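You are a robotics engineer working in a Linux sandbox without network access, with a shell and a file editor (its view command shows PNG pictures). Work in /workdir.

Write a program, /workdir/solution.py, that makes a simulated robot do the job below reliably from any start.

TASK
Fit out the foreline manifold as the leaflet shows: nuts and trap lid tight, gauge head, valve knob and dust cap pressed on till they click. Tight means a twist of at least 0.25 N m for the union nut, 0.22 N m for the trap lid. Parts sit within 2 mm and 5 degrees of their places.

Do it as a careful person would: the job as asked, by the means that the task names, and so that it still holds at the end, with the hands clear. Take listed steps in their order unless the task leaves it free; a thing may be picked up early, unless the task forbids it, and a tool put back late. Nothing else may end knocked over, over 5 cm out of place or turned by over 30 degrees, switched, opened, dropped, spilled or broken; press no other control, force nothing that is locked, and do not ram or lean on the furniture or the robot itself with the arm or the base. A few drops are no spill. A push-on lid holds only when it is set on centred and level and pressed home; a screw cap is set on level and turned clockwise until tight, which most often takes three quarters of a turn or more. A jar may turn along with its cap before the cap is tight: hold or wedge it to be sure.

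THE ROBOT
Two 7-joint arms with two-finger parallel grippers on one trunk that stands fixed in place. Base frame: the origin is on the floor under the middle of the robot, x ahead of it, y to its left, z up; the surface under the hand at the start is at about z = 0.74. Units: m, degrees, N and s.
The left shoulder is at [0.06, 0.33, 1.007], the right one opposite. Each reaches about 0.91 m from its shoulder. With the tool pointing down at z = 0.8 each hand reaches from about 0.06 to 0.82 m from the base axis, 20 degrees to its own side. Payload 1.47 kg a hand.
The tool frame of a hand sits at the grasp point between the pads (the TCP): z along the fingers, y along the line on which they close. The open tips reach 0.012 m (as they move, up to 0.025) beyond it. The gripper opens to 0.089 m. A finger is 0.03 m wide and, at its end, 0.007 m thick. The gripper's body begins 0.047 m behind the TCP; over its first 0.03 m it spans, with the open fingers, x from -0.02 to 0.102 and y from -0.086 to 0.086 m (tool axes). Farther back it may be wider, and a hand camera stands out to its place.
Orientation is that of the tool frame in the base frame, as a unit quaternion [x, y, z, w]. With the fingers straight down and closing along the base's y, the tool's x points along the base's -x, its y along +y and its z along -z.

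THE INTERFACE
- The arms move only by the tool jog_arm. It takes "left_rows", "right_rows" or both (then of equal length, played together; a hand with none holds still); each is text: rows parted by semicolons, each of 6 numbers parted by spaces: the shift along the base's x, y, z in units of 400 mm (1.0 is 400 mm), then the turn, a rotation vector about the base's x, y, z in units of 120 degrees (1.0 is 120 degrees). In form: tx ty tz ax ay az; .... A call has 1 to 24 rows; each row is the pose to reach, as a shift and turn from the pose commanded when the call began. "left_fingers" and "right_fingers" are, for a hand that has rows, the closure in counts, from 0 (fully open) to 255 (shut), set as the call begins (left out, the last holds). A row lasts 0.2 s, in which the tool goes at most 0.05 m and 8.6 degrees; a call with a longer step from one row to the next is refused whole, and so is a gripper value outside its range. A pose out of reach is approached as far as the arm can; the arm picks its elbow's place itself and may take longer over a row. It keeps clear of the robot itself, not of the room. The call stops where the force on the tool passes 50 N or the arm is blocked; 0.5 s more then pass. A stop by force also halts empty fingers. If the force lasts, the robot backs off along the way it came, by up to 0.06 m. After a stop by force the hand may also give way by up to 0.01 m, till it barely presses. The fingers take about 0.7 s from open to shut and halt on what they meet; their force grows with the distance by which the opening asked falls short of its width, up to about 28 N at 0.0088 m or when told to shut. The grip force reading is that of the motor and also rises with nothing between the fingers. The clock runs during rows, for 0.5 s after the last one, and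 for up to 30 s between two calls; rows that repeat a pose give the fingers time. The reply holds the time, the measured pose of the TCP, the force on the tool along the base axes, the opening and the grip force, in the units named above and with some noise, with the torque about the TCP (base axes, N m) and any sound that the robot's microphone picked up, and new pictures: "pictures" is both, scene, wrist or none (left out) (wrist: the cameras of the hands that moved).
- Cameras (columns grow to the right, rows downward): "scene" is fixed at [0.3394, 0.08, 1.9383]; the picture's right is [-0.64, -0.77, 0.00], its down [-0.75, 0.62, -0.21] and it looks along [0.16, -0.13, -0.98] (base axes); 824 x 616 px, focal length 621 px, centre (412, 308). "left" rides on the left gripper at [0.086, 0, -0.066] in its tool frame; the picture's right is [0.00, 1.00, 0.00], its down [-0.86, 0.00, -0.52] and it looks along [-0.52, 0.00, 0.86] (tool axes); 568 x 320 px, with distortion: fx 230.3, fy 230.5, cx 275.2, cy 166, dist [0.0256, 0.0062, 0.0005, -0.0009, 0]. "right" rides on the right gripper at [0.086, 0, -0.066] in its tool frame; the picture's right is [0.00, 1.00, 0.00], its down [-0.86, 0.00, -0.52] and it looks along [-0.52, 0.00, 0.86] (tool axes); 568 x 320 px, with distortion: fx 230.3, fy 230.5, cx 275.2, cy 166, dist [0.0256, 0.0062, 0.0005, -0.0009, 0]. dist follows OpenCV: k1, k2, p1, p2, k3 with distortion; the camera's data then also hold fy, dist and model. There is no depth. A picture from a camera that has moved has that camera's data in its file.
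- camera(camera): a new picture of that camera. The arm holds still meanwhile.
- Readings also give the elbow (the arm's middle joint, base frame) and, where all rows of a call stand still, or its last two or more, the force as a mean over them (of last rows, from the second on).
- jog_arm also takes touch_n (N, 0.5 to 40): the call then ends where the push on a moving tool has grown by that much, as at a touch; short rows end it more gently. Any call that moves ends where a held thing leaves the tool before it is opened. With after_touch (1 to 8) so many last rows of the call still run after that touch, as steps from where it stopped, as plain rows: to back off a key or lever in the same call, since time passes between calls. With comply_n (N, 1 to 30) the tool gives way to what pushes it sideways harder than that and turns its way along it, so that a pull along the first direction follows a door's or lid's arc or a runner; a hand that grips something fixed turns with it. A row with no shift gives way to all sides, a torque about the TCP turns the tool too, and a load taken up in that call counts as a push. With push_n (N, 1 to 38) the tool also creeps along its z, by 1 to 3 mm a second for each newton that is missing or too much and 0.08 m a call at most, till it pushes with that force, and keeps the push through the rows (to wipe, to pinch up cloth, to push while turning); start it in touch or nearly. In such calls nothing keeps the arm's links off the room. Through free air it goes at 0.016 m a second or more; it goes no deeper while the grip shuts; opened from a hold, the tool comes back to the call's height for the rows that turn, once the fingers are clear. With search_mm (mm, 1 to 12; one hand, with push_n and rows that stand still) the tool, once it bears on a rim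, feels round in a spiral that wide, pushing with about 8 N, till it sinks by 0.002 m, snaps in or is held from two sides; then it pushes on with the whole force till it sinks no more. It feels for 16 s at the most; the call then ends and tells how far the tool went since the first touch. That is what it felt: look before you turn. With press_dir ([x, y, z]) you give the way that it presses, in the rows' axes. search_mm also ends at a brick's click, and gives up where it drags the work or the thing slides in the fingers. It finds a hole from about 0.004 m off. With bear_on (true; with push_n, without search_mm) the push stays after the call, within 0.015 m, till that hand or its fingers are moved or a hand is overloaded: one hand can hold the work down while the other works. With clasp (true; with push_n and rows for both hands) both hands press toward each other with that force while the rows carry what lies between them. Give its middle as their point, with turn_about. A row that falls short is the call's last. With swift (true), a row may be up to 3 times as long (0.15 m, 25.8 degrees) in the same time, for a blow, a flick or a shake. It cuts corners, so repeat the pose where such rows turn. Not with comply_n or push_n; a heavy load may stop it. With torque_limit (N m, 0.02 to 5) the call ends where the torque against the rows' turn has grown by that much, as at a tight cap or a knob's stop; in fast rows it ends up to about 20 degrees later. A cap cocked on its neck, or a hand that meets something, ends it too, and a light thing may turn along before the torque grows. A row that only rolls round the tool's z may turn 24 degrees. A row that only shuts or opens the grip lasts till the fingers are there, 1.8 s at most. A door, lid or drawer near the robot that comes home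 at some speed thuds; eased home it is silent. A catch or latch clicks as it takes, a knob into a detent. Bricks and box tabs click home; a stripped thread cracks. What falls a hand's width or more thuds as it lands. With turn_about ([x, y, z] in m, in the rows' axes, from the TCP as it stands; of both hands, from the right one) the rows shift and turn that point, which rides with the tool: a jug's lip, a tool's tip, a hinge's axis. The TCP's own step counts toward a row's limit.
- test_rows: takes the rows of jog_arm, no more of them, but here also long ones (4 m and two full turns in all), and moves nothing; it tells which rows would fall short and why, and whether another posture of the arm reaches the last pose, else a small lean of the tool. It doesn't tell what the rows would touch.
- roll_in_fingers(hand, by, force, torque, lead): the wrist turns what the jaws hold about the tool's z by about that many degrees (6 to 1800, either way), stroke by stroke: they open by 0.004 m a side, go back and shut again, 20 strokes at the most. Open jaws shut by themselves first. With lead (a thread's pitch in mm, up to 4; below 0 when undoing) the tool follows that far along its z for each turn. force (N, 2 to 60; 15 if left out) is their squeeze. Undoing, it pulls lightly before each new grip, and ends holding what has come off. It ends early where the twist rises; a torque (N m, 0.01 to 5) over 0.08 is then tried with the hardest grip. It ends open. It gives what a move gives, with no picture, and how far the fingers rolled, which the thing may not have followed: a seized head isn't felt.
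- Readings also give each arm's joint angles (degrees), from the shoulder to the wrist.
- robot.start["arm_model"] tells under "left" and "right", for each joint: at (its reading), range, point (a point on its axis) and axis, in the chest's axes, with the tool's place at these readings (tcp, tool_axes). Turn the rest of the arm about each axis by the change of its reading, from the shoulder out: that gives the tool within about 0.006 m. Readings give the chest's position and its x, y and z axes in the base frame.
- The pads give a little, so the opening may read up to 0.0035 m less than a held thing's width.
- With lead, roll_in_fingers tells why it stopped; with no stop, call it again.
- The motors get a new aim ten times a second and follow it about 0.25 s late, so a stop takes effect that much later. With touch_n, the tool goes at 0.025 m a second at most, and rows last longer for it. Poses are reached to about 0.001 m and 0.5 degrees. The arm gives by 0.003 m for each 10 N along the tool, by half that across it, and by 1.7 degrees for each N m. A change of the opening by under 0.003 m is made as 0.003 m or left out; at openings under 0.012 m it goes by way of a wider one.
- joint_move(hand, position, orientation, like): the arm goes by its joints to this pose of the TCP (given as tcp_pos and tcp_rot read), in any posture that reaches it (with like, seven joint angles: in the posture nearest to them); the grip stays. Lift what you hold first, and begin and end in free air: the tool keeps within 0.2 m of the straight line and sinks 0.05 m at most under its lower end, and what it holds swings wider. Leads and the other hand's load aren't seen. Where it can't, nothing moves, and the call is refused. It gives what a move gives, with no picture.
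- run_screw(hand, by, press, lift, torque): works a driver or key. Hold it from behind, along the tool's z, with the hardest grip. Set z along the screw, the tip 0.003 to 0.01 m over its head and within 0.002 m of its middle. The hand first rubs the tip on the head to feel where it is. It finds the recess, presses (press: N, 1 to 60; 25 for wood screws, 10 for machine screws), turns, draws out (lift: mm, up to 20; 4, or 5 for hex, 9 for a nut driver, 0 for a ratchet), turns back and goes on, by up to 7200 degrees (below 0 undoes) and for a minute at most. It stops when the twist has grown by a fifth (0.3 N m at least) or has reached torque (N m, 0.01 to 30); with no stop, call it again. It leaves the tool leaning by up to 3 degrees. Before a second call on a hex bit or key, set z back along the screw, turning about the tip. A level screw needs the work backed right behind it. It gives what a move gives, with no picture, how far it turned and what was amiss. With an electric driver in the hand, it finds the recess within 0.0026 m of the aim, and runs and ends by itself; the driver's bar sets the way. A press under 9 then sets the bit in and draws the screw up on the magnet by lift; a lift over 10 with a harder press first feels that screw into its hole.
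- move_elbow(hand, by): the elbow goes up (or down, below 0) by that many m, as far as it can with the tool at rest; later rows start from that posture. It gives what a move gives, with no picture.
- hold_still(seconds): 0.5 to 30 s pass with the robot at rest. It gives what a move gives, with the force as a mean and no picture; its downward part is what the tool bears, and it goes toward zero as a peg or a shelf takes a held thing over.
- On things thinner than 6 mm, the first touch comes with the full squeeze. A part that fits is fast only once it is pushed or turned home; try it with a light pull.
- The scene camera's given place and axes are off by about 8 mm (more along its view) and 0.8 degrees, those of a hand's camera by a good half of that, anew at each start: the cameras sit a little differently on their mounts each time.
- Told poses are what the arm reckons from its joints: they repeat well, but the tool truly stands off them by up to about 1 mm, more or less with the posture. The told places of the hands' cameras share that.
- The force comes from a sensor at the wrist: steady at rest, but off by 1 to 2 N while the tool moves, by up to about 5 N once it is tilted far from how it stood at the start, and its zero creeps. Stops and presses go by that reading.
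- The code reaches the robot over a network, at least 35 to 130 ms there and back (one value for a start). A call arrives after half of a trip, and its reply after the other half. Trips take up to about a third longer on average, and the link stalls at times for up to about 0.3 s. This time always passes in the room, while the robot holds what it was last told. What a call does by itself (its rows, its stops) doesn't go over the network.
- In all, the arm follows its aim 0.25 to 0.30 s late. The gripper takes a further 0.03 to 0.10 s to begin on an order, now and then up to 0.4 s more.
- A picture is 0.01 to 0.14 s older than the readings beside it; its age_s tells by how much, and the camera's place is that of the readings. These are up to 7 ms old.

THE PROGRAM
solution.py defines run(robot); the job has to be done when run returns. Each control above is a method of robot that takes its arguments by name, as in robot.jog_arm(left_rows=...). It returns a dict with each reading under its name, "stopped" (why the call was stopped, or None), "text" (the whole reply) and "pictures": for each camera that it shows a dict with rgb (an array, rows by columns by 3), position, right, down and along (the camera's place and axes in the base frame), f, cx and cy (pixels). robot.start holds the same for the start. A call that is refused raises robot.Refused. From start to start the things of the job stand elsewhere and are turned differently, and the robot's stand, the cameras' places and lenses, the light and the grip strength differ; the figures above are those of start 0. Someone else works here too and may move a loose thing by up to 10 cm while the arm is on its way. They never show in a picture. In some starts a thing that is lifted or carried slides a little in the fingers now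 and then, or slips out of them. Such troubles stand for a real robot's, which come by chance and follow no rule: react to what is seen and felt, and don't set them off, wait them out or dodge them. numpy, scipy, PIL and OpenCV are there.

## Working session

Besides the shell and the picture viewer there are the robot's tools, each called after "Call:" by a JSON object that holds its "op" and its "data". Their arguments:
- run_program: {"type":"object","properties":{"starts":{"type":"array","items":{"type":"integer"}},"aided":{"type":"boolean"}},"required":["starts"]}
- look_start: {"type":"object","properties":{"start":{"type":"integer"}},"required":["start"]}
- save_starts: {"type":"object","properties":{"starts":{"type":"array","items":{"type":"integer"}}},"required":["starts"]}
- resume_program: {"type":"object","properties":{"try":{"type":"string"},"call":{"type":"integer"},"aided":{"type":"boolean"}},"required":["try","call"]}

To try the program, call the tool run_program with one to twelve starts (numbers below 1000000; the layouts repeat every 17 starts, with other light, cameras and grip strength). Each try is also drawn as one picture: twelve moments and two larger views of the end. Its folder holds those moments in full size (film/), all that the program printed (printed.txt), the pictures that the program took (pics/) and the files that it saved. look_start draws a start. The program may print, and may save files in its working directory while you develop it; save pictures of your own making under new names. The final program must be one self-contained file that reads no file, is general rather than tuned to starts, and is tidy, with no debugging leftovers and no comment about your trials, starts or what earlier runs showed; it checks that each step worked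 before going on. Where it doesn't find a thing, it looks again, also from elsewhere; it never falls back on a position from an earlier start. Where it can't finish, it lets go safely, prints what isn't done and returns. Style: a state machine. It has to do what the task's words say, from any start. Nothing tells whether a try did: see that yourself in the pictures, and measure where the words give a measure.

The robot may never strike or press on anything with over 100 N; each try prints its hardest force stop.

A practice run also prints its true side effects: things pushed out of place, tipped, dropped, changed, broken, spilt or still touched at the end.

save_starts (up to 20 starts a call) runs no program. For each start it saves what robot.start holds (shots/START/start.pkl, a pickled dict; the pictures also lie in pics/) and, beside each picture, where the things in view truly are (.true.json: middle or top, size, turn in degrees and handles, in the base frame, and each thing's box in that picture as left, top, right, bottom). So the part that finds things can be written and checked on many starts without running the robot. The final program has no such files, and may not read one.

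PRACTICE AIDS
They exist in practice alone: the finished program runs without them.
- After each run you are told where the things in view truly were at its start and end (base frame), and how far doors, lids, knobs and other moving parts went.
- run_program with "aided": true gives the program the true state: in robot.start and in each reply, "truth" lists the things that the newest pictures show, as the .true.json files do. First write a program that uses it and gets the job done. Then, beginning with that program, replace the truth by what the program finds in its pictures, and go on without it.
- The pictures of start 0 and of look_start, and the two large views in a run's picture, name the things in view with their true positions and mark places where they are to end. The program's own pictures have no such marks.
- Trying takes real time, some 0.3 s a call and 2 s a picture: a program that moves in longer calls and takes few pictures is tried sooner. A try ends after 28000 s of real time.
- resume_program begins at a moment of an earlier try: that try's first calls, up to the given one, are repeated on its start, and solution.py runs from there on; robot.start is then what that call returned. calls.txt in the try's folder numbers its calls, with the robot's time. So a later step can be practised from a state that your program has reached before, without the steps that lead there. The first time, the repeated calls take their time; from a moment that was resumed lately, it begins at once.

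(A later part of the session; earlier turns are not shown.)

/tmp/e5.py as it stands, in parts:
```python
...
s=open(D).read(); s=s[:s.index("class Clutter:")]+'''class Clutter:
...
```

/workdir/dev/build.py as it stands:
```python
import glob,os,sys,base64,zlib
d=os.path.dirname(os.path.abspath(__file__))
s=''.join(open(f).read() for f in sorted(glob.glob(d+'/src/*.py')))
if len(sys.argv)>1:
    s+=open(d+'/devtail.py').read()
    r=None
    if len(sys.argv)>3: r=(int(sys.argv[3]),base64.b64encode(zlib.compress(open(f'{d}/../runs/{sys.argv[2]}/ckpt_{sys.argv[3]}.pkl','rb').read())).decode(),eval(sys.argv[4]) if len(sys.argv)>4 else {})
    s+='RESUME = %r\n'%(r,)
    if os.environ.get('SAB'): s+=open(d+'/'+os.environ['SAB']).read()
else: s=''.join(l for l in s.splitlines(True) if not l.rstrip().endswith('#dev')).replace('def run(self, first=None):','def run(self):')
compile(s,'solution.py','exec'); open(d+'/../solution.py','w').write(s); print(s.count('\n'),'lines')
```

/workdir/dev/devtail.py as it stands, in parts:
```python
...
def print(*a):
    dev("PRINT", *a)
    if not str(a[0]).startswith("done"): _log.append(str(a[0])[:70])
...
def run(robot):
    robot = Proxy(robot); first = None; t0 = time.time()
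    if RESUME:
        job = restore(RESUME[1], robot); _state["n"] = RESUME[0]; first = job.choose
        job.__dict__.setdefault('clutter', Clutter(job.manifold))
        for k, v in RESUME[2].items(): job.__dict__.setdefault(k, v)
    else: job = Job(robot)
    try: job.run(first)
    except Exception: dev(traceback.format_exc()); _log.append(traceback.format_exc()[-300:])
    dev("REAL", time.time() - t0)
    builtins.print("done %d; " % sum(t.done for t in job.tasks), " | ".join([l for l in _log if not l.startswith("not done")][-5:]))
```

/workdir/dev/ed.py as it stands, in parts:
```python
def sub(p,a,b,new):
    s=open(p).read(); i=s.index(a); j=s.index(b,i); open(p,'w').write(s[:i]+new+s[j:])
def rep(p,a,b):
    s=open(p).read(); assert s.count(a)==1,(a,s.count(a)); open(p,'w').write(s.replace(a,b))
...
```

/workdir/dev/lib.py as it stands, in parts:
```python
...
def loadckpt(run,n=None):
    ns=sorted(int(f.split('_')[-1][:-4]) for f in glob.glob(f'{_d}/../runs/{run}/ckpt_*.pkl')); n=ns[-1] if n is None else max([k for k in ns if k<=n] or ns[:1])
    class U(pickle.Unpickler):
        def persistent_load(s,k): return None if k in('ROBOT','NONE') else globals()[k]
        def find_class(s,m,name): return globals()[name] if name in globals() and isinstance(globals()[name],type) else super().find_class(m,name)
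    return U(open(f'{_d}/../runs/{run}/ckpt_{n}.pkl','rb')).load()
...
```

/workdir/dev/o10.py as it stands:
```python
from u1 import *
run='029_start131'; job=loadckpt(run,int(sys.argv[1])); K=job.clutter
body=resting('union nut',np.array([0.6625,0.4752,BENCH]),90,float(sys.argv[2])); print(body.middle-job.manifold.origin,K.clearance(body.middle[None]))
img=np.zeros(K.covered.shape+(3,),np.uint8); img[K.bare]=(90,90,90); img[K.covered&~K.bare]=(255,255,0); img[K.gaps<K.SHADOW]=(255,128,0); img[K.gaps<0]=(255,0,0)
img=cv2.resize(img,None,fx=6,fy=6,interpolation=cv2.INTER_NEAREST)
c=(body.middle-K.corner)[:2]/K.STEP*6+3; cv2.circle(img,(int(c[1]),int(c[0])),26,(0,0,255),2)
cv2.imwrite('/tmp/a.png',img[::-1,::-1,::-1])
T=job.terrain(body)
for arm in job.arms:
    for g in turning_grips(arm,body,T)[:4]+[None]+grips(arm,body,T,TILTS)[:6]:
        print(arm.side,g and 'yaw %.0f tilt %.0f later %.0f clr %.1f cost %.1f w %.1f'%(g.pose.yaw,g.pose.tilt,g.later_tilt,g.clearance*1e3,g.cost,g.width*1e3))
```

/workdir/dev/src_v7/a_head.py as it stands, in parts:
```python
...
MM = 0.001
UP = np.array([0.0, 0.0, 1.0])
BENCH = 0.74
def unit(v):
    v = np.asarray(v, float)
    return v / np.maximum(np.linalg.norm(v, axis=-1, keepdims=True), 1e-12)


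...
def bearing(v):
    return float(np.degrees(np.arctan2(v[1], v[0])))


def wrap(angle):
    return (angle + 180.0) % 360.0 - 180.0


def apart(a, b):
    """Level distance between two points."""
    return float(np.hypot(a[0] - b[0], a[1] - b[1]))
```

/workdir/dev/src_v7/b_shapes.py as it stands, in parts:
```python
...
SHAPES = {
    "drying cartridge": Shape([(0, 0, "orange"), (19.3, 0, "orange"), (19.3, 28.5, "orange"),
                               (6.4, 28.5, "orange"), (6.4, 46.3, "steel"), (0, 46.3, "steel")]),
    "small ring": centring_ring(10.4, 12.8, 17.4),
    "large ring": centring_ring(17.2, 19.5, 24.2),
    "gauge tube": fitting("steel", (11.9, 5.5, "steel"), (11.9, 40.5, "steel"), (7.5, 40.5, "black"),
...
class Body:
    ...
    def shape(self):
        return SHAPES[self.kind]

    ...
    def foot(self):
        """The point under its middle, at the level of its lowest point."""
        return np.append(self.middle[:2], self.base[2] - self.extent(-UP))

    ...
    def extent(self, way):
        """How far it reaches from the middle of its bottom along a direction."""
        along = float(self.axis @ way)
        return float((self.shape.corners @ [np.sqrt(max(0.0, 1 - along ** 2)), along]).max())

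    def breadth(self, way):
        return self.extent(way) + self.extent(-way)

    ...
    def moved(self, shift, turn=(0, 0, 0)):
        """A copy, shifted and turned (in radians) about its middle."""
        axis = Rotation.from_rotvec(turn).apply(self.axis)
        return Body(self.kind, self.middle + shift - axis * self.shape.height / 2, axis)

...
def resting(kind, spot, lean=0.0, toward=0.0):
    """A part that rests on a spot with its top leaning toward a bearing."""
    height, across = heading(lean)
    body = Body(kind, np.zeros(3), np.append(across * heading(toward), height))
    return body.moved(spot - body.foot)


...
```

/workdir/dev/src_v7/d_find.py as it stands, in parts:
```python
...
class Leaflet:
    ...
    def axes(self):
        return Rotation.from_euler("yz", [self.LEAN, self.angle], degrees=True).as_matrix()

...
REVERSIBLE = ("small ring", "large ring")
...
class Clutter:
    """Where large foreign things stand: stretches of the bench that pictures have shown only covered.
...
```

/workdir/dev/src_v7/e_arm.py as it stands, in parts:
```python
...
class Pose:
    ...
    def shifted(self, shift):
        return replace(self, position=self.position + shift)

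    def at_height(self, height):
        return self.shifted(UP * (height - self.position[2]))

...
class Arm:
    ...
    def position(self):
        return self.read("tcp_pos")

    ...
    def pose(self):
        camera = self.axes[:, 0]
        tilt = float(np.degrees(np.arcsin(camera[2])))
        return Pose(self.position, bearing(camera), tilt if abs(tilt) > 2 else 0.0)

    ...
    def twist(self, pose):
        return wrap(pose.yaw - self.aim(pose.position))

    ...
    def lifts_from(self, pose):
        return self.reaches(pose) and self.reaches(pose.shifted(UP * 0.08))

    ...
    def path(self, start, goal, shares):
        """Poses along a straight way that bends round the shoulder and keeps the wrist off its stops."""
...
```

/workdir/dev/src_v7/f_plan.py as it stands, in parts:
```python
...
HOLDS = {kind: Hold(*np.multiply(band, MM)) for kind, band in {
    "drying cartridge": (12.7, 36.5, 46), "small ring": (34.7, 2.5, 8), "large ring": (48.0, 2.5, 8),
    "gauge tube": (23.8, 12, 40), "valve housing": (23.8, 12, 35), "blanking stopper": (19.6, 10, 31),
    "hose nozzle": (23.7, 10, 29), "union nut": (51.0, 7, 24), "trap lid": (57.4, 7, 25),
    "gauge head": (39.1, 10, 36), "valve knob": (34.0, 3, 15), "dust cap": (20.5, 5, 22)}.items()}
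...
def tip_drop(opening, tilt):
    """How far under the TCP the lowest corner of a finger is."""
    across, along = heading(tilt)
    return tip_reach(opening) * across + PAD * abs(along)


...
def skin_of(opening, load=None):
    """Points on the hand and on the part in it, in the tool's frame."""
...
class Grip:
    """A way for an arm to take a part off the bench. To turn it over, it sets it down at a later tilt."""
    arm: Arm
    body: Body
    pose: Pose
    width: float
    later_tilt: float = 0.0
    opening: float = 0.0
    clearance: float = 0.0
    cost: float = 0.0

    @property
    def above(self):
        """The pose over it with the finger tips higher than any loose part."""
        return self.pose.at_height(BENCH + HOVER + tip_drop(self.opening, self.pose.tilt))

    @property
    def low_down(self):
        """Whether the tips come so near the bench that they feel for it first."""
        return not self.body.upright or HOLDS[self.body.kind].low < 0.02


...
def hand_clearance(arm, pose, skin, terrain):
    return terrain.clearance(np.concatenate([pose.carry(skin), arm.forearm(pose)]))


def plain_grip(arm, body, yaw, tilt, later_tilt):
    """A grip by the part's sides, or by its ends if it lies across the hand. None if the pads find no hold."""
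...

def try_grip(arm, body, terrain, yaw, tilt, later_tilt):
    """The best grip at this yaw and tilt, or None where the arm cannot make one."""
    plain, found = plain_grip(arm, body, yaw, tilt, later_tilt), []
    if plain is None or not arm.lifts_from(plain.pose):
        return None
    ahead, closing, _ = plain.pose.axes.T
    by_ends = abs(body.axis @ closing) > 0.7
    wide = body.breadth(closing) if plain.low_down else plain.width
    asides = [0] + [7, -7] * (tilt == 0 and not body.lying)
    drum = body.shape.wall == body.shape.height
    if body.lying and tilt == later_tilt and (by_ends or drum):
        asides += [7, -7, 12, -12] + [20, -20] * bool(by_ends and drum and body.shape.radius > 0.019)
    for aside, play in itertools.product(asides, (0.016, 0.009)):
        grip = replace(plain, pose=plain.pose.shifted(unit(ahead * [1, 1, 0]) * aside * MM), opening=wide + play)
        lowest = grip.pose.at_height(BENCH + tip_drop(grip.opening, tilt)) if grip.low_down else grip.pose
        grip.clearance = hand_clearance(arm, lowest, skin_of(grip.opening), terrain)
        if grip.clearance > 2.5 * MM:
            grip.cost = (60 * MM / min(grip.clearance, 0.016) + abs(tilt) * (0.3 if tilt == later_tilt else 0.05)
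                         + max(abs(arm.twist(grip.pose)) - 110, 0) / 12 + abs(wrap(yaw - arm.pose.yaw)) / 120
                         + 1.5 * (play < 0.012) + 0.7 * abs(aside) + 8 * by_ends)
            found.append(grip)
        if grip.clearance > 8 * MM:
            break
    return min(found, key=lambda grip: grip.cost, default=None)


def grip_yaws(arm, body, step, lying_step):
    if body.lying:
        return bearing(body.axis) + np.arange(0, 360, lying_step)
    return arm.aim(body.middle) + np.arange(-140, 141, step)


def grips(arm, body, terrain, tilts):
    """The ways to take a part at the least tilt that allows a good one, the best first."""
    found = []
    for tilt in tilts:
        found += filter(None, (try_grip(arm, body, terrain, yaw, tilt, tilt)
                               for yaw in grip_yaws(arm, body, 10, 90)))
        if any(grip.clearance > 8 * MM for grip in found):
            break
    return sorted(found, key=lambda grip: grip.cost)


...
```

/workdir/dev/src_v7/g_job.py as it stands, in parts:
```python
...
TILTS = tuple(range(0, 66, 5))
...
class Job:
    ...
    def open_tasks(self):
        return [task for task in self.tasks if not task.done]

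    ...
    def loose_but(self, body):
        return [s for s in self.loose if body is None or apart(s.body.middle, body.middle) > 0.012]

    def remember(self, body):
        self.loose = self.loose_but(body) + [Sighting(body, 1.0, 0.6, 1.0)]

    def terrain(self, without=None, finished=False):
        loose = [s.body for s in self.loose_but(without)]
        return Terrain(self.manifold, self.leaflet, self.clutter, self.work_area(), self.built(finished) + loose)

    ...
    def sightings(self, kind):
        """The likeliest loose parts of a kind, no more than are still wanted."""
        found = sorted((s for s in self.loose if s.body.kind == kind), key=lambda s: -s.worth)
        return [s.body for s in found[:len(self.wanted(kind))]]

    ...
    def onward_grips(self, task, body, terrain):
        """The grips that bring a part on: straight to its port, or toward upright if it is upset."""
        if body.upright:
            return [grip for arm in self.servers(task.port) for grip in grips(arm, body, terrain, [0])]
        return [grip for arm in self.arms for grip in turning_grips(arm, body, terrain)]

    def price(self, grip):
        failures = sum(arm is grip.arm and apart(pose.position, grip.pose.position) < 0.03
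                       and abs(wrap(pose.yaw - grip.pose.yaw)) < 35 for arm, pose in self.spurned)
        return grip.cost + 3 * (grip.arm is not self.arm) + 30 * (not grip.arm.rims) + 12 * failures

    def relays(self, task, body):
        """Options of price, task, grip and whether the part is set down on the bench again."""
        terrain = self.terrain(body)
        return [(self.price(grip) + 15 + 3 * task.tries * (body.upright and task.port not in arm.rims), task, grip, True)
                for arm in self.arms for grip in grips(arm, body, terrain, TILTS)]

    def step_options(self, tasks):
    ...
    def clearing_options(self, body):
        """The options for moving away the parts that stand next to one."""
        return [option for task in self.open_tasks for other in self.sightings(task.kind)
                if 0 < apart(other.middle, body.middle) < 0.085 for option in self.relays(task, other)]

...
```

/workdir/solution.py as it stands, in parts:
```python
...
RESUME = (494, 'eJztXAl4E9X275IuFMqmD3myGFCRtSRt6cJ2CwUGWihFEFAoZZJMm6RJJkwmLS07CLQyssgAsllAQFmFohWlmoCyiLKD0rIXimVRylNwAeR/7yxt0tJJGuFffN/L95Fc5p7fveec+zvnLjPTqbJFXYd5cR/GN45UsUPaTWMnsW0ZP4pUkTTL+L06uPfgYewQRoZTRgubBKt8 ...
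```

View /tmp/c.png

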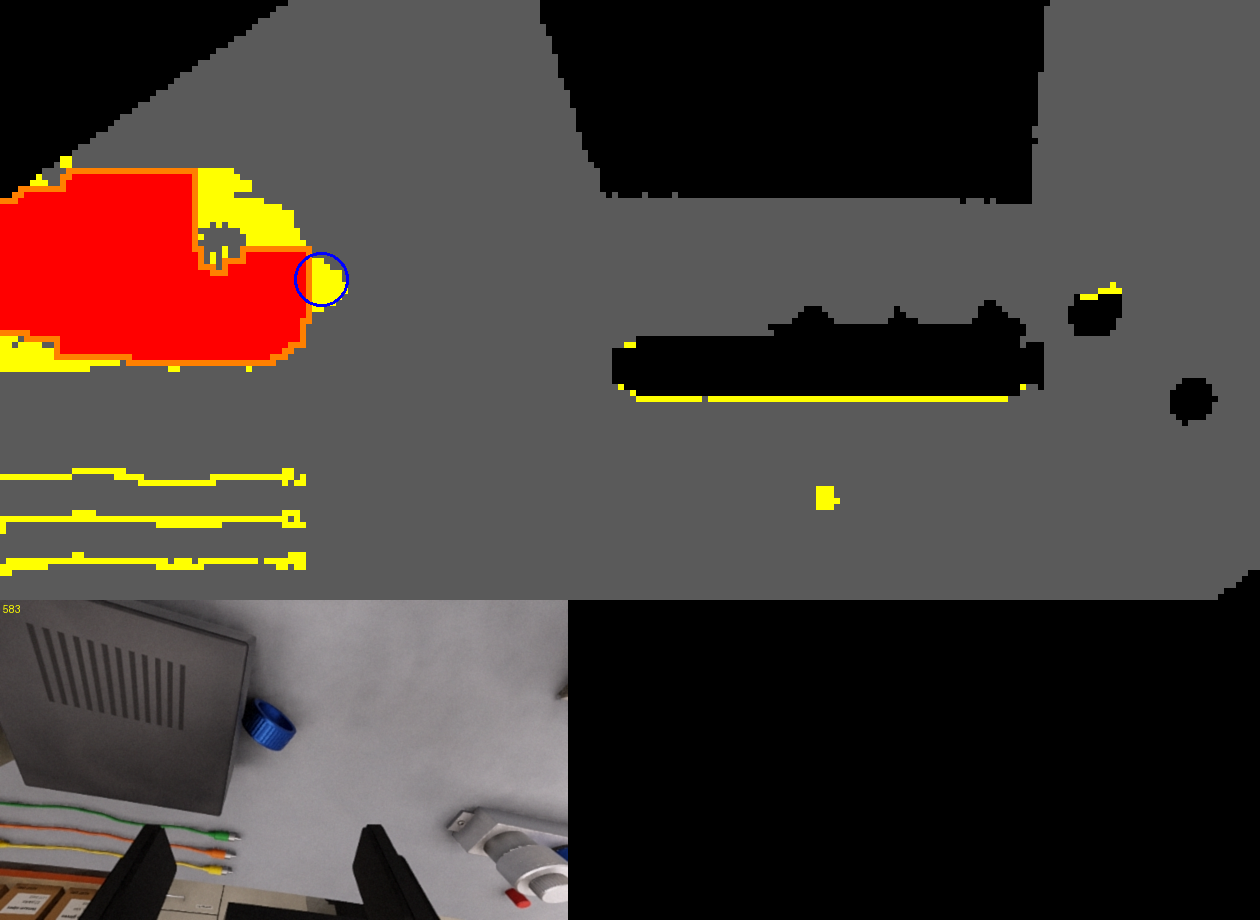

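```bash
cd /workdir/dev && cat > p4.py <<'E'
# share of wall-side upset poses that have any option
from lib import *
import time
rng=np.random.default_rng(int(sys.argv[1])); N=int(sys.argv[2])
runs=sorted(glob.glob('../runs/026_start*')); res={}
t0=time.time()
for i in range(N):
    run=os.path.basename(runs[rng.integers(len(runs))])
    ns=sorted(int(f.split('_')[-1][:-4]) for f in glob.glob(f'../runs/{run}/ckpt_*.pkl'))
    job=loadckpt(run,ns[rng.integers(len(ns)-1)]); M=job.manifold
    K=job.clutter=Clutter(M); L=K.floor-M.origin
    box=(L[...,1]>0.53)&(L[...,0]>0.0)&(L[...,0]<0.19); K.covered=box
    o,n=(ndimage.distance_transform_edt(c,K.STEP) for c in (~box,box)); K.gaps=o-n
    if not job.open_tasks: continue
    task=job.open_tasks[0]; kind=task.kind
    own=job.sightings(kind)
    if own: job.loose=job.loose_but(own[0])
    leans=[0]+(SHAPES[kind].rests if kind not in REVERSIBLE else []); lean=leans[rng.integers(len(leans))]
    b=resting(kind,M.origin,lean,rng.uniform(0,360)); wall=['front','back','leaflet','box'][rng.choice(4,p=[.45,.3,.15,.1])]
    X,Y=np.eye(3)[:2]; gap=rng.uniform(0,0.006)
    ext=lambda w:b.extent(w)-(b.middle-b.base)@w
    if wall=='front': d=[-0.03-ext(X)-gap,rng.uniform(-.19,.19),0]
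    elif wall=='back': d=[0.03+ext(-X)+gap,rng.uniform(-.19,.19),0]
    elif wall=='leaflet': d=job.leaflet.origin-M.origin+[-ext(X)-gap,rng.uniform(-.2,.2),0]; d[2]=0
    else: d=[rng.uniform(0.02,.17),0.53-ext(Y)-gap,0]
    b=b.moved(np.array(d))
    if any(apart(s.body.middle,b.middle)<s.body.spread+b.spread for s in job.loose): continue
    job.remember(b)
    ok=bool(job.onward_grips(task,b,job.terrain(b)) or job.relays(task,b)); cl=ok or bool(job.clearing_options(b))
    res.setdefault(wall,[]).append(ok)
    if not ok: print(run,kind,lean,round(bearing(b.axis)),wall,(b.middle-M.origin)[:2].round(3),'Mx %.2f'%M.origin[0],'clearing' if cl else '',flush=True)
print({w:(sum(v),len(v)) for w,v in res.items()},time.time()-t0)
E
(timeout 500 python p4.py 1 90 > /tmp/p4a.txt 2>&1 &  timeout 500 python p4.py 2 90 > /tmp/p4b.txt 2>&1; wait); cat /tmp/p4a.txt /tmp/p4b.txt
```

```text
026_start133 trap lid 129 -139 box [0.099 0.495] Mx 0.63 
026_start139 dust cap 180 174 leaflet [ 0.152 -0.087] Mx 0.62 
026_start129 gauge tube 180 -132 leaflet [0.138 0.083] Mx 0.68 
026_start132 gauge tube 0 0 back [0.056 0.104] Mx 0.68 
026_start128 valve housing 105 106 leaflet [ 0.107 -0.155] Mx 0.58 clearing
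026_start139 dust cap 0 0 back [ 0.042 -0.04 ] Mx 0.62 
026_start133 valve knob 90 109 box [0.147 0.516] Mx 0.63 
026_start128 gauge tube 103 -70 back [0.059 0.099] Mx 0.58 clearing
026_start128 drying cartridge 180 56 back [0.05  0.083] Mx 0.58 clearing
026_start137 trap lid 129 48 front [-0.059  0.142] Mx 0.58 
026_start128 small ring 0 0 back [0.048 0.116] Mx 0.58 clearing
026_start134 gauge head 0 0 back [ 0.051 -0.124] Mx 0.68 clearing
026_start135 trap lid 0 0 back [0.061 0.043] Mx 0.68 
026_start137 dust cap 180 108 leaflet [ 0.144 -0.04 ] Mx 0.58 
026_start132 trap lid 129 150 back [0.058 0.005] Mx 0.68 
026_start130 trap lid 129 47 back [ 0.068 -0.029] Mx 0.63 
026_start136 trap lid 129 -35 front [-0.058 -0.017] Mx 0.68 
{'box': (10, 12), 'back': (26, 35), 'leaflet': (6, 10), 'front': (23, 25)} 87.38694334030151
026_start136 trap lid 0 0 back [0.064 0.127] Mx 0.68 
026_start138 union nut 90 162 back [0.053 0.002] Mx 0.53 
026_start129 gauge tube 180 -90 back [0.054 0.002] Mx 0.68 
026_start134 dust cap 90 -112 back [ 0.044 -0.077] Mx 0.68 
026_start135 union nut 90 21 box [0.068 0.499] Mx 0.68 
026_start128 valve housing 105 -14 front [-0.054  0.024] Mx 0.58 clearing
026_start138 dust cap 180 23 front [-0.043  0.064] Mx 0.53 
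026_start137 valve housing 105 -12 front [-0.058  0.023] Mx 0.58 clearing
026_start128 hose nozzle 0 0 front [-0.05   0.149] Mx 0.58 clearing
026_start132 trap lid 129 167 front [-0.065 -0.144] Mx 0.68 
026_start138 union nut 90 -29 back [0.057 0.017] Mx 0.53 
026_start138 drying cartridge 90 163 back [0.057 0.05 ] Mx 0.53 clearing
026_start139 dust cap 180 124 front [-0.042 -0.169] Mx 0.62 
026_start135 dust cap 0 0 leaflet [ 0.136 -0.108] Mx 0.68 
026_start139 gauge head 90 117 box [0.131 0.503] Mx 0.62 
026_start139 union nut 90 17 back [ 0.049 -0.157] Mx 0.62 
{'leaflet': (9, 10), 'front': (38, 44), 'back': (22, 29), 'box': (3, 5)} 78.33220267295837
```

```bash
cd /workdir/dev && cat > /tmp/e.py <<'E'
import sys; sys.path.insert(0,'/workdir/dev')
from ed import *
rep(F,'''        """Whether the tips come so near the bench that they feel for it first."""
        return not self.body.upright or HOLDS[self.body.kind].low < 0.02
''','''        """Whether the tips come so near the bench that they feel for it first."""
        return self.pose.position[2] - tip_drop(self.width, self.pose.tilt) < self.body.foot[2] + 0.016
''')
sub(F,'def try_grip(','def grip_yaws(','''def grip_shifts(grip):
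    """The shifts, ahead and up, by which the pads may be off their best place on the part."""
    body, shape, (ahead, closing, _) = grip.body, grip.body.shape, grip.pose.axes.T
    by_ends, drum = abs(body.axis @ closing) > 0.7, shape.wall == shape.height
    asides, rises = [0] + [7, -7] * (grip.pose.tilt == 0 and not body.lying), [0.0]
    if body.lying and grip.pose.tilt == grip.later_tilt and (by_ends or drum):
        asides += [7, -7, 12, -12]
        if by_ends and drum and shape.radius > 0.019:
            asides, rises = asides + [20, -20], rises + [shape.radius - 5 * MM]
    return [unit(ahead * [1, 1, 0]) * aside * MM + UP * rise for rise in rises for aside in asides]


def try_grip(arm, body, terrain, yaw, tilt, later_tilt):
    """The best grip at this yaw and tilt, or None where the arm cannot make one."""
    plain, found = plain_grip(arm, body, yaw, tilt, later_tilt), []
    if plain is None or not arm.lifts_from(plain.pose):
        return None
    closing = plain.pose.axes[:, 1]
    wide = body.breadth(closing) if plain.low_down or not body.upright else plain.width
    for shift, play in itertools.product(grip_shifts(plain), (0.016, 0.009)):
        grip = replace(plain, pose=plain.pose.shifted(shift), opening=wide + play)
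        lowest = grip.pose.at_height(BENCH + tip_drop(grip.opening, tilt)) if grip.low_down else grip.pose
        grip.clearance = hand_clearance(arm, lowest, skin_of(grip.opening), terrain)
        if grip.clearance > 2.5 * MM:
            grip.cost = (60 * MM / min(grip.clearance, 0.016) + abs(tilt) * (0.3 if tilt == later_tilt else 0.05)
                         + max(abs(arm.twist(grip.pose)) - 110, 0) / 12 + abs(wrap(yaw - arm.pose.yaw)) / 120
                         + 1.5 * (play < 0.012) + 0.7 * np.hypot(*shift[:2]) / MM + 2 * (shift[2] > 0)
                         + 8 * (abs(body.axis @ closing) > 0.7))
            found.append(grip)
        if grip.clearance > 8 * MM:
            break
    return min(found, key=lambda grip: grip.cost, default=None)


''')
rep(F,'''    for tilt in tilts:
        found += filter(None, (try_grip(arm, body, terrain, yaw, tilt, tilt)
                               for yaw in grip_yaws(arm, body, 10, 90)))
''','''    for tilt in tilts:
        senses = (1, -1) if 0 < tilt <= 30 and not body.upright else (1,)
        found += filter(None, (try_grip(arm, body, terrain, yaw, sense * tilt, sense * tilt)
                               for sense in senses for yaw in grip_yaws(arm, body, 10, 90)))
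''')
E
cat ed.py; python /tmp/e.py && python o10.py 583 157; python - <<'E'
import sys; sys.path.insert(0,'/workdir/dev')
from lib import *
for k in HOLDS:
    for lean in [0]+SHAPES[k].rests:
        b=resting(k,np.array([.5,0,BENCH]),lean,0); out=[]
        for t,l in ((0,0),(0,62),(-30,45),(30,30),(60,60)):
            g=plain_grip(None,b,0.,t,l)
            out.append(g and round((g.pose.position[2]-tip_drop(g.width,t)-BENCH)*1e3))
        print(k,lean,out)
E
```

```text
def sub(p,a,b,new):
    s=open(p).read(); i=s.index(a); j=s.index(b,i); open(p,'w').write(s[:i]+new+s[j:])
def rep(p,a,b):
    s=open(p).read(); assert s.count(a)==1,(a,s.count(a)); open(p,'w').write(s.replace(a,b))
A,B,C,D,E,F,G=('src/'+n+'.py' for n in 'a_head b_shapes c_view d_find e_arm f_plan g_job'.split())
[0.0873 0.5055 0.0259] 0.021454271215473057
right None
left None
left yaw 247 tilt -15 later -15 clr 6.0 cost 42.3 w 24.0
left yaw 247 tilt -10 later -10 clr 4.7 cost 43.6 w 24.0
left yaw 247 tilt -20 later -20 clr 4.2 cost 46.0 w 24.0
left yaw 427 tilt 20 later 20 clr 4.2 cost 46.2 w 24.0
left yaw 427 tilt 15 later 15 clr 2.8 cost 50.5 w 24.0
drying cartridge 0 [36, 36, 20, 35, 35]
drying cartridge 90 [5, 12, 4, 2, 2]
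drying cartridge 126 [5, 12, 7, 4, 5]
drying cartridge 180 [7, 11, 9, 5, 7]
small ring 0 [2, 2, -14, 1, 1]
small ring 180 [None, None, None, None, None]
large ring 0 [2, 2, -14, 1, 1]
large ring 180 [None, None, None, None, None]
gauge tube 0 [12, 12, -4, 11, 11]
gauge tube 103 [6, 6, 2, 2, 5]
gauge tube 180 [24, 26, 34, 19, 2]
valve housing 0 [12, 12, -4, 11, 11]
valve housing 105 [5, 5, 2, 2, 5]
blanking stopper 0 [10, 10, -6, 9, 9]
blanking stopper 111 [3, 3, 2, 5, 5]
blanking stopper 180 [5, 19, 13, 5, 5]
hose nozzle 0 [10, 10, -6, 9, 9]
hose nozzle 106 [7, 7, 3, 5, 5]
hose nozzle 180 [23, 27, 33, 19, 2]
union nut 0 [7, 7, -9, 6, 6]
union nut 90 [6, 17, 10, 5, 5]
union nut 180 [2, 2, 2, 2, 2]
trap lid 0 [7, 7, -9, 6, 6]
trap lid 129 [5, 5, 6, 6, 5]
trap lid 180 [6, 6, 5, 5, 5]
gauge head 0 [10, 10, -6, 9, 9]
gauge head 90 [6, 8, 3, 3, 2]
gauge head 180 [2, 2, 2, 2, 3]
valve knob 0 [3, 3, -13, 2, 2]
valve knob 90 [5, 12, 3, 5, 5]
valve knob 180 [3, 3, 2, 2, 2]
dust cap 0 [5, 5, -11, 4, 4]
dust cap 90 [5, 5, 3, 2, 2]
dust cap 180 [2, 2, 2, 2, 2]
```

```bash
cd /workdir/dev && cat > /tmp/e.py <<'E'
import sys; sys.path.insert(0,'/workdir/dev')
from ed import *
rep(F,'''        return self.pose.position[2] - tip_drop(self.width, self.pose.tilt) < self.body.foot[2] + 0.016
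''','''        return not self.raised and (not self.body.upright or HOLDS[self.body.kind].low < 0.02)
''')
rep(F,'''    cost: float = 0.0

''','''    cost: float = 0.0
    raised: bool = False

''')
rep(F,'''pose=plain.pose.shifted(shift), opening=wide + play)''','''pose=plain.pose.shifted(shift), opening=wide + play, raised=shift[2] > 0)''')
rep(F,'''+ 2 * (shift[2] > 0)''','''+ 2 * grip.raised''')
rep(G,'''        return [(self.price(grip) + 15 + 3 * task.tries * (body.upright and task.port not in arm.rims), task, grip, True)
                for arm in self.arms for grip in grips(arm, body, terrain, TILTS)]
''','''        tolls = {arm: 15 + 3 * task.tries * (body.upright and task.port not in arm.rims) for arm in self.arms}
        return [(self.price(grip) + tolls[arm], task, grip, True)
                for arm in self.arms for grip in grips(arm, body, terrain, TILTS)]
''')
rep('devtail.py','''    if RESUME:''','''    if RESUME and robot.start["t"] > 1:''')
E
python /tmp/e.py && python o10.py 583 157; (timeout 500 python p4.py 1 90 > /tmp/p4a.txt 2>&1 &  timeout 500 python p4.py 2 90 > /tmp/p4b.txt 2>&1; wait); cat /tmp/p4a.txt /tmp/p4b.txt; python build.py dev 029_start131 572
```

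```text
[0.0873 0.5055 0.0259] 0.021454271215473057
right None
left None
left yaw 247 tilt -15 later -15 clr 6.0 cost 42.3 w 24.0
left yaw 247 tilt -10 later -10 clr 4.7 cost 43.6 w 24.0
left yaw 247 tilt -20 later -20 clr 4.2 cost 46.0 w 24.0
left yaw 427 tilt 20 later 20 clr 4.2 cost 46.2 w 24.0
left yaw 427 tilt 15 later 15 clr 2.8 cost 50.5 w 24.0
026_start133 trap lid 129 -139 box [0.099 0.495] Mx 0.63 
026_start139 dust cap 180 174 leaflet [ 0.152 -0.087] Mx 0.62 
026_start129 gauge tube 180 -132 leaflet [0.138 0.083] Mx 0.68 
026_start132 gauge tube 0 0 back [0.056 0.104] Mx 0.68 
026_start128 valve housing 105 106 leaflet [ 0.107 -0.155] Mx 0.58 clearing
026_start139 dust cap 0 0 back [ 0.042 -0.04 ] Mx 0.62 
026_start133 valve knob 90 109 box [0.147 0.516] Mx 0.63 
026_start128 gauge tube 103 -70 back [0.059 0.099] Mx 0.58 clearing
026_start128 drying cartridge 180 56 back [0.05  0.083] Mx 0.58 clearing
026_start137 trap lid 129 48 front [-0.059  0.142] Mx 0.58 
026_start128 small ring 0 0 back [0.048 0.116] Mx 0.58 clearing
026_start134 gauge head 0 0 back [ 0.051 -0.124] Mx 0.68 clearing
026_start135 trap lid 0 0 back [0.061 0.043] Mx 0.68 
026_start137 dust cap 180 108 leaflet [ 0.144 -0.04 ] Mx 0.58 
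026_start132 trap lid 129 150 back [0.058 0.005] Mx 0.68 
026_start130 trap lid 129 47 back [ 0.068 -0.029] Mx 0.63 
026_start136 trap lid 129 -35 front [-0.058 -0.017] Mx 0.68 
{'box': (10, 12), 'back': (26, 35), 'leaflet': (6, 10), 'front': (23, 25)} 105.82206988334656
026_start136 trap lid 0 0 back [0.064 0.127] Mx 0.68 
026_start129 gauge tube 180 -90 back [0.054 0.002] Mx 0.68 
026_start134 dust cap 90 -112 back [ 0.044 -0.077] Mx 0.68 
026_start128 valve housing 105 -14 front [-0.054  0.024] Mx 0.58 clearing
026_start138 dust cap 180 23 front [-0.043  0.064] Mx 0.53 
026_start137 valve housing 105 -12 front [-0.058  0.023] Mx 0.58 clearing
026_start128 hose nozzle 0 0 front [-0.05   0.149] Mx 0.58 clearing
026_start132 trap lid 129 167 front [-0.065 -0.144] Mx 0.68 
026_start138 drying cartridge 90 163 back [0.057 0.05 ] Mx 0.53 clearing
026_start139 dust cap 180 124 front [-0.042 -0.169] Mx 0.62 
026_start135 dust cap 0 0 leaflet [ 0.136 -0.108] Mx 0.68 
026_start139 gauge head 90 117 box [0.131 0.503] Mx 0.62 
{'leaflet': (9, 10), 'front': (38, 44), 'back': (25, 29), 'box': (4, 5)} 102.97894167900085
2483 lines
```

Call:
{"op": "resume_program", "data": {"try": "029_start131", "call": 572}}

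```text
start 131: the program ran to its end; ended at 1471 s after 238 calls; force stops 0; side effects: none; picture: runs/030_start131/film.png
truly, at the start (base frame, m): small centring ring middle [0.479, 0.183, 0.745], turned 89.0 degrees; gauge tube middle [0.414, -0.277, 0.766], turned 165.0 degrees; small centring ring middle [0.665, -0.044, 0.745], turned 118.0 degrees; valve housing middle [0.452, -0.389, 0.763], turned 82.0 degrees; small centring ring middle [0.658, -0.185, 0.745], turned -70.0 degrees; blanking stopper middle [0.513, -0.27, 0.756], turned 166.0 degrees; small centring ring middle [0.465, -0.094, 0.745], turned -164.0 degrees; hose nozzle middle [0.661, -0.381, 0.765], turned -82.0 degrees; drying cartridge middle [0.618, 0.374, 0.763], turned 48.0 degrees; large centring ring middle [0.488, 0.111, 0.745], turned -10.0 degrees; union nut middle [0.497, 0.326, 0.752], turned 127.0 degrees; union nut middle [0.396, 0.127, 0.752], turned -169.0 degrees; union nut middle [0.691, 0.073, 0.752], turned 163.0 degrees; union nut middle [0.398, 0.044, 0.752], turned -107.0 degrees; gauge head middle [0.627, -0.297, 0.758], turned -70.0 degrees; valve knob middle [0.539, -0.393, 0.748], turned -25.0 degrees
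truly, at the end (base frame, m): gauge tube middle [0.575, 0.051, 0.821], turned 168.0 degrees; valve housing middle [0.576, -0.031, 0.818], turned 80.0 degrees; blanking stopper middle [0.575, -0.111, 0.811], turned -122.0 degrees; hose nozzle middle [0.575, -0.189, 0.82], turned -76.0 degrees; union nut middle [0.575, -0.11, 0.793], turned 164.0 degrees; union nut middle [0.575, -0.03, 0.793], turned 157.0 degrees; union nut middle [0.575, -0.19, 0.793], turned -43.0 degrees; union nut middle [0.575, 0.05, 0.793], turned -140.0 degrees; gauge head middle [0.575, 0.051, 0.855], turned 57.0 degrees; valve knob middle [0.576, -0.031, 0.839], turned -27.0 degrees; dust cap middle [0.575, -0.189, 0.837], turned 105.0 degrees; trap lid middle [0.575, 0.132, 0.819], turned 41.0 degrees; yellow plug middle [0.382, 0.494, 0.746], turned 0.0 degrees; orange plug middle [0.424, 0.494, 0.746], turned 0.0 degrees; green plug middle [0.466, 0.494, 0.746], turned 0.0 degrees
done 18;  setback: the union nut is not where it was seen | the manifold is fitted out
```

```bash
cd /workdir/dev && python build.py dev
```

```text
2483 lines
```

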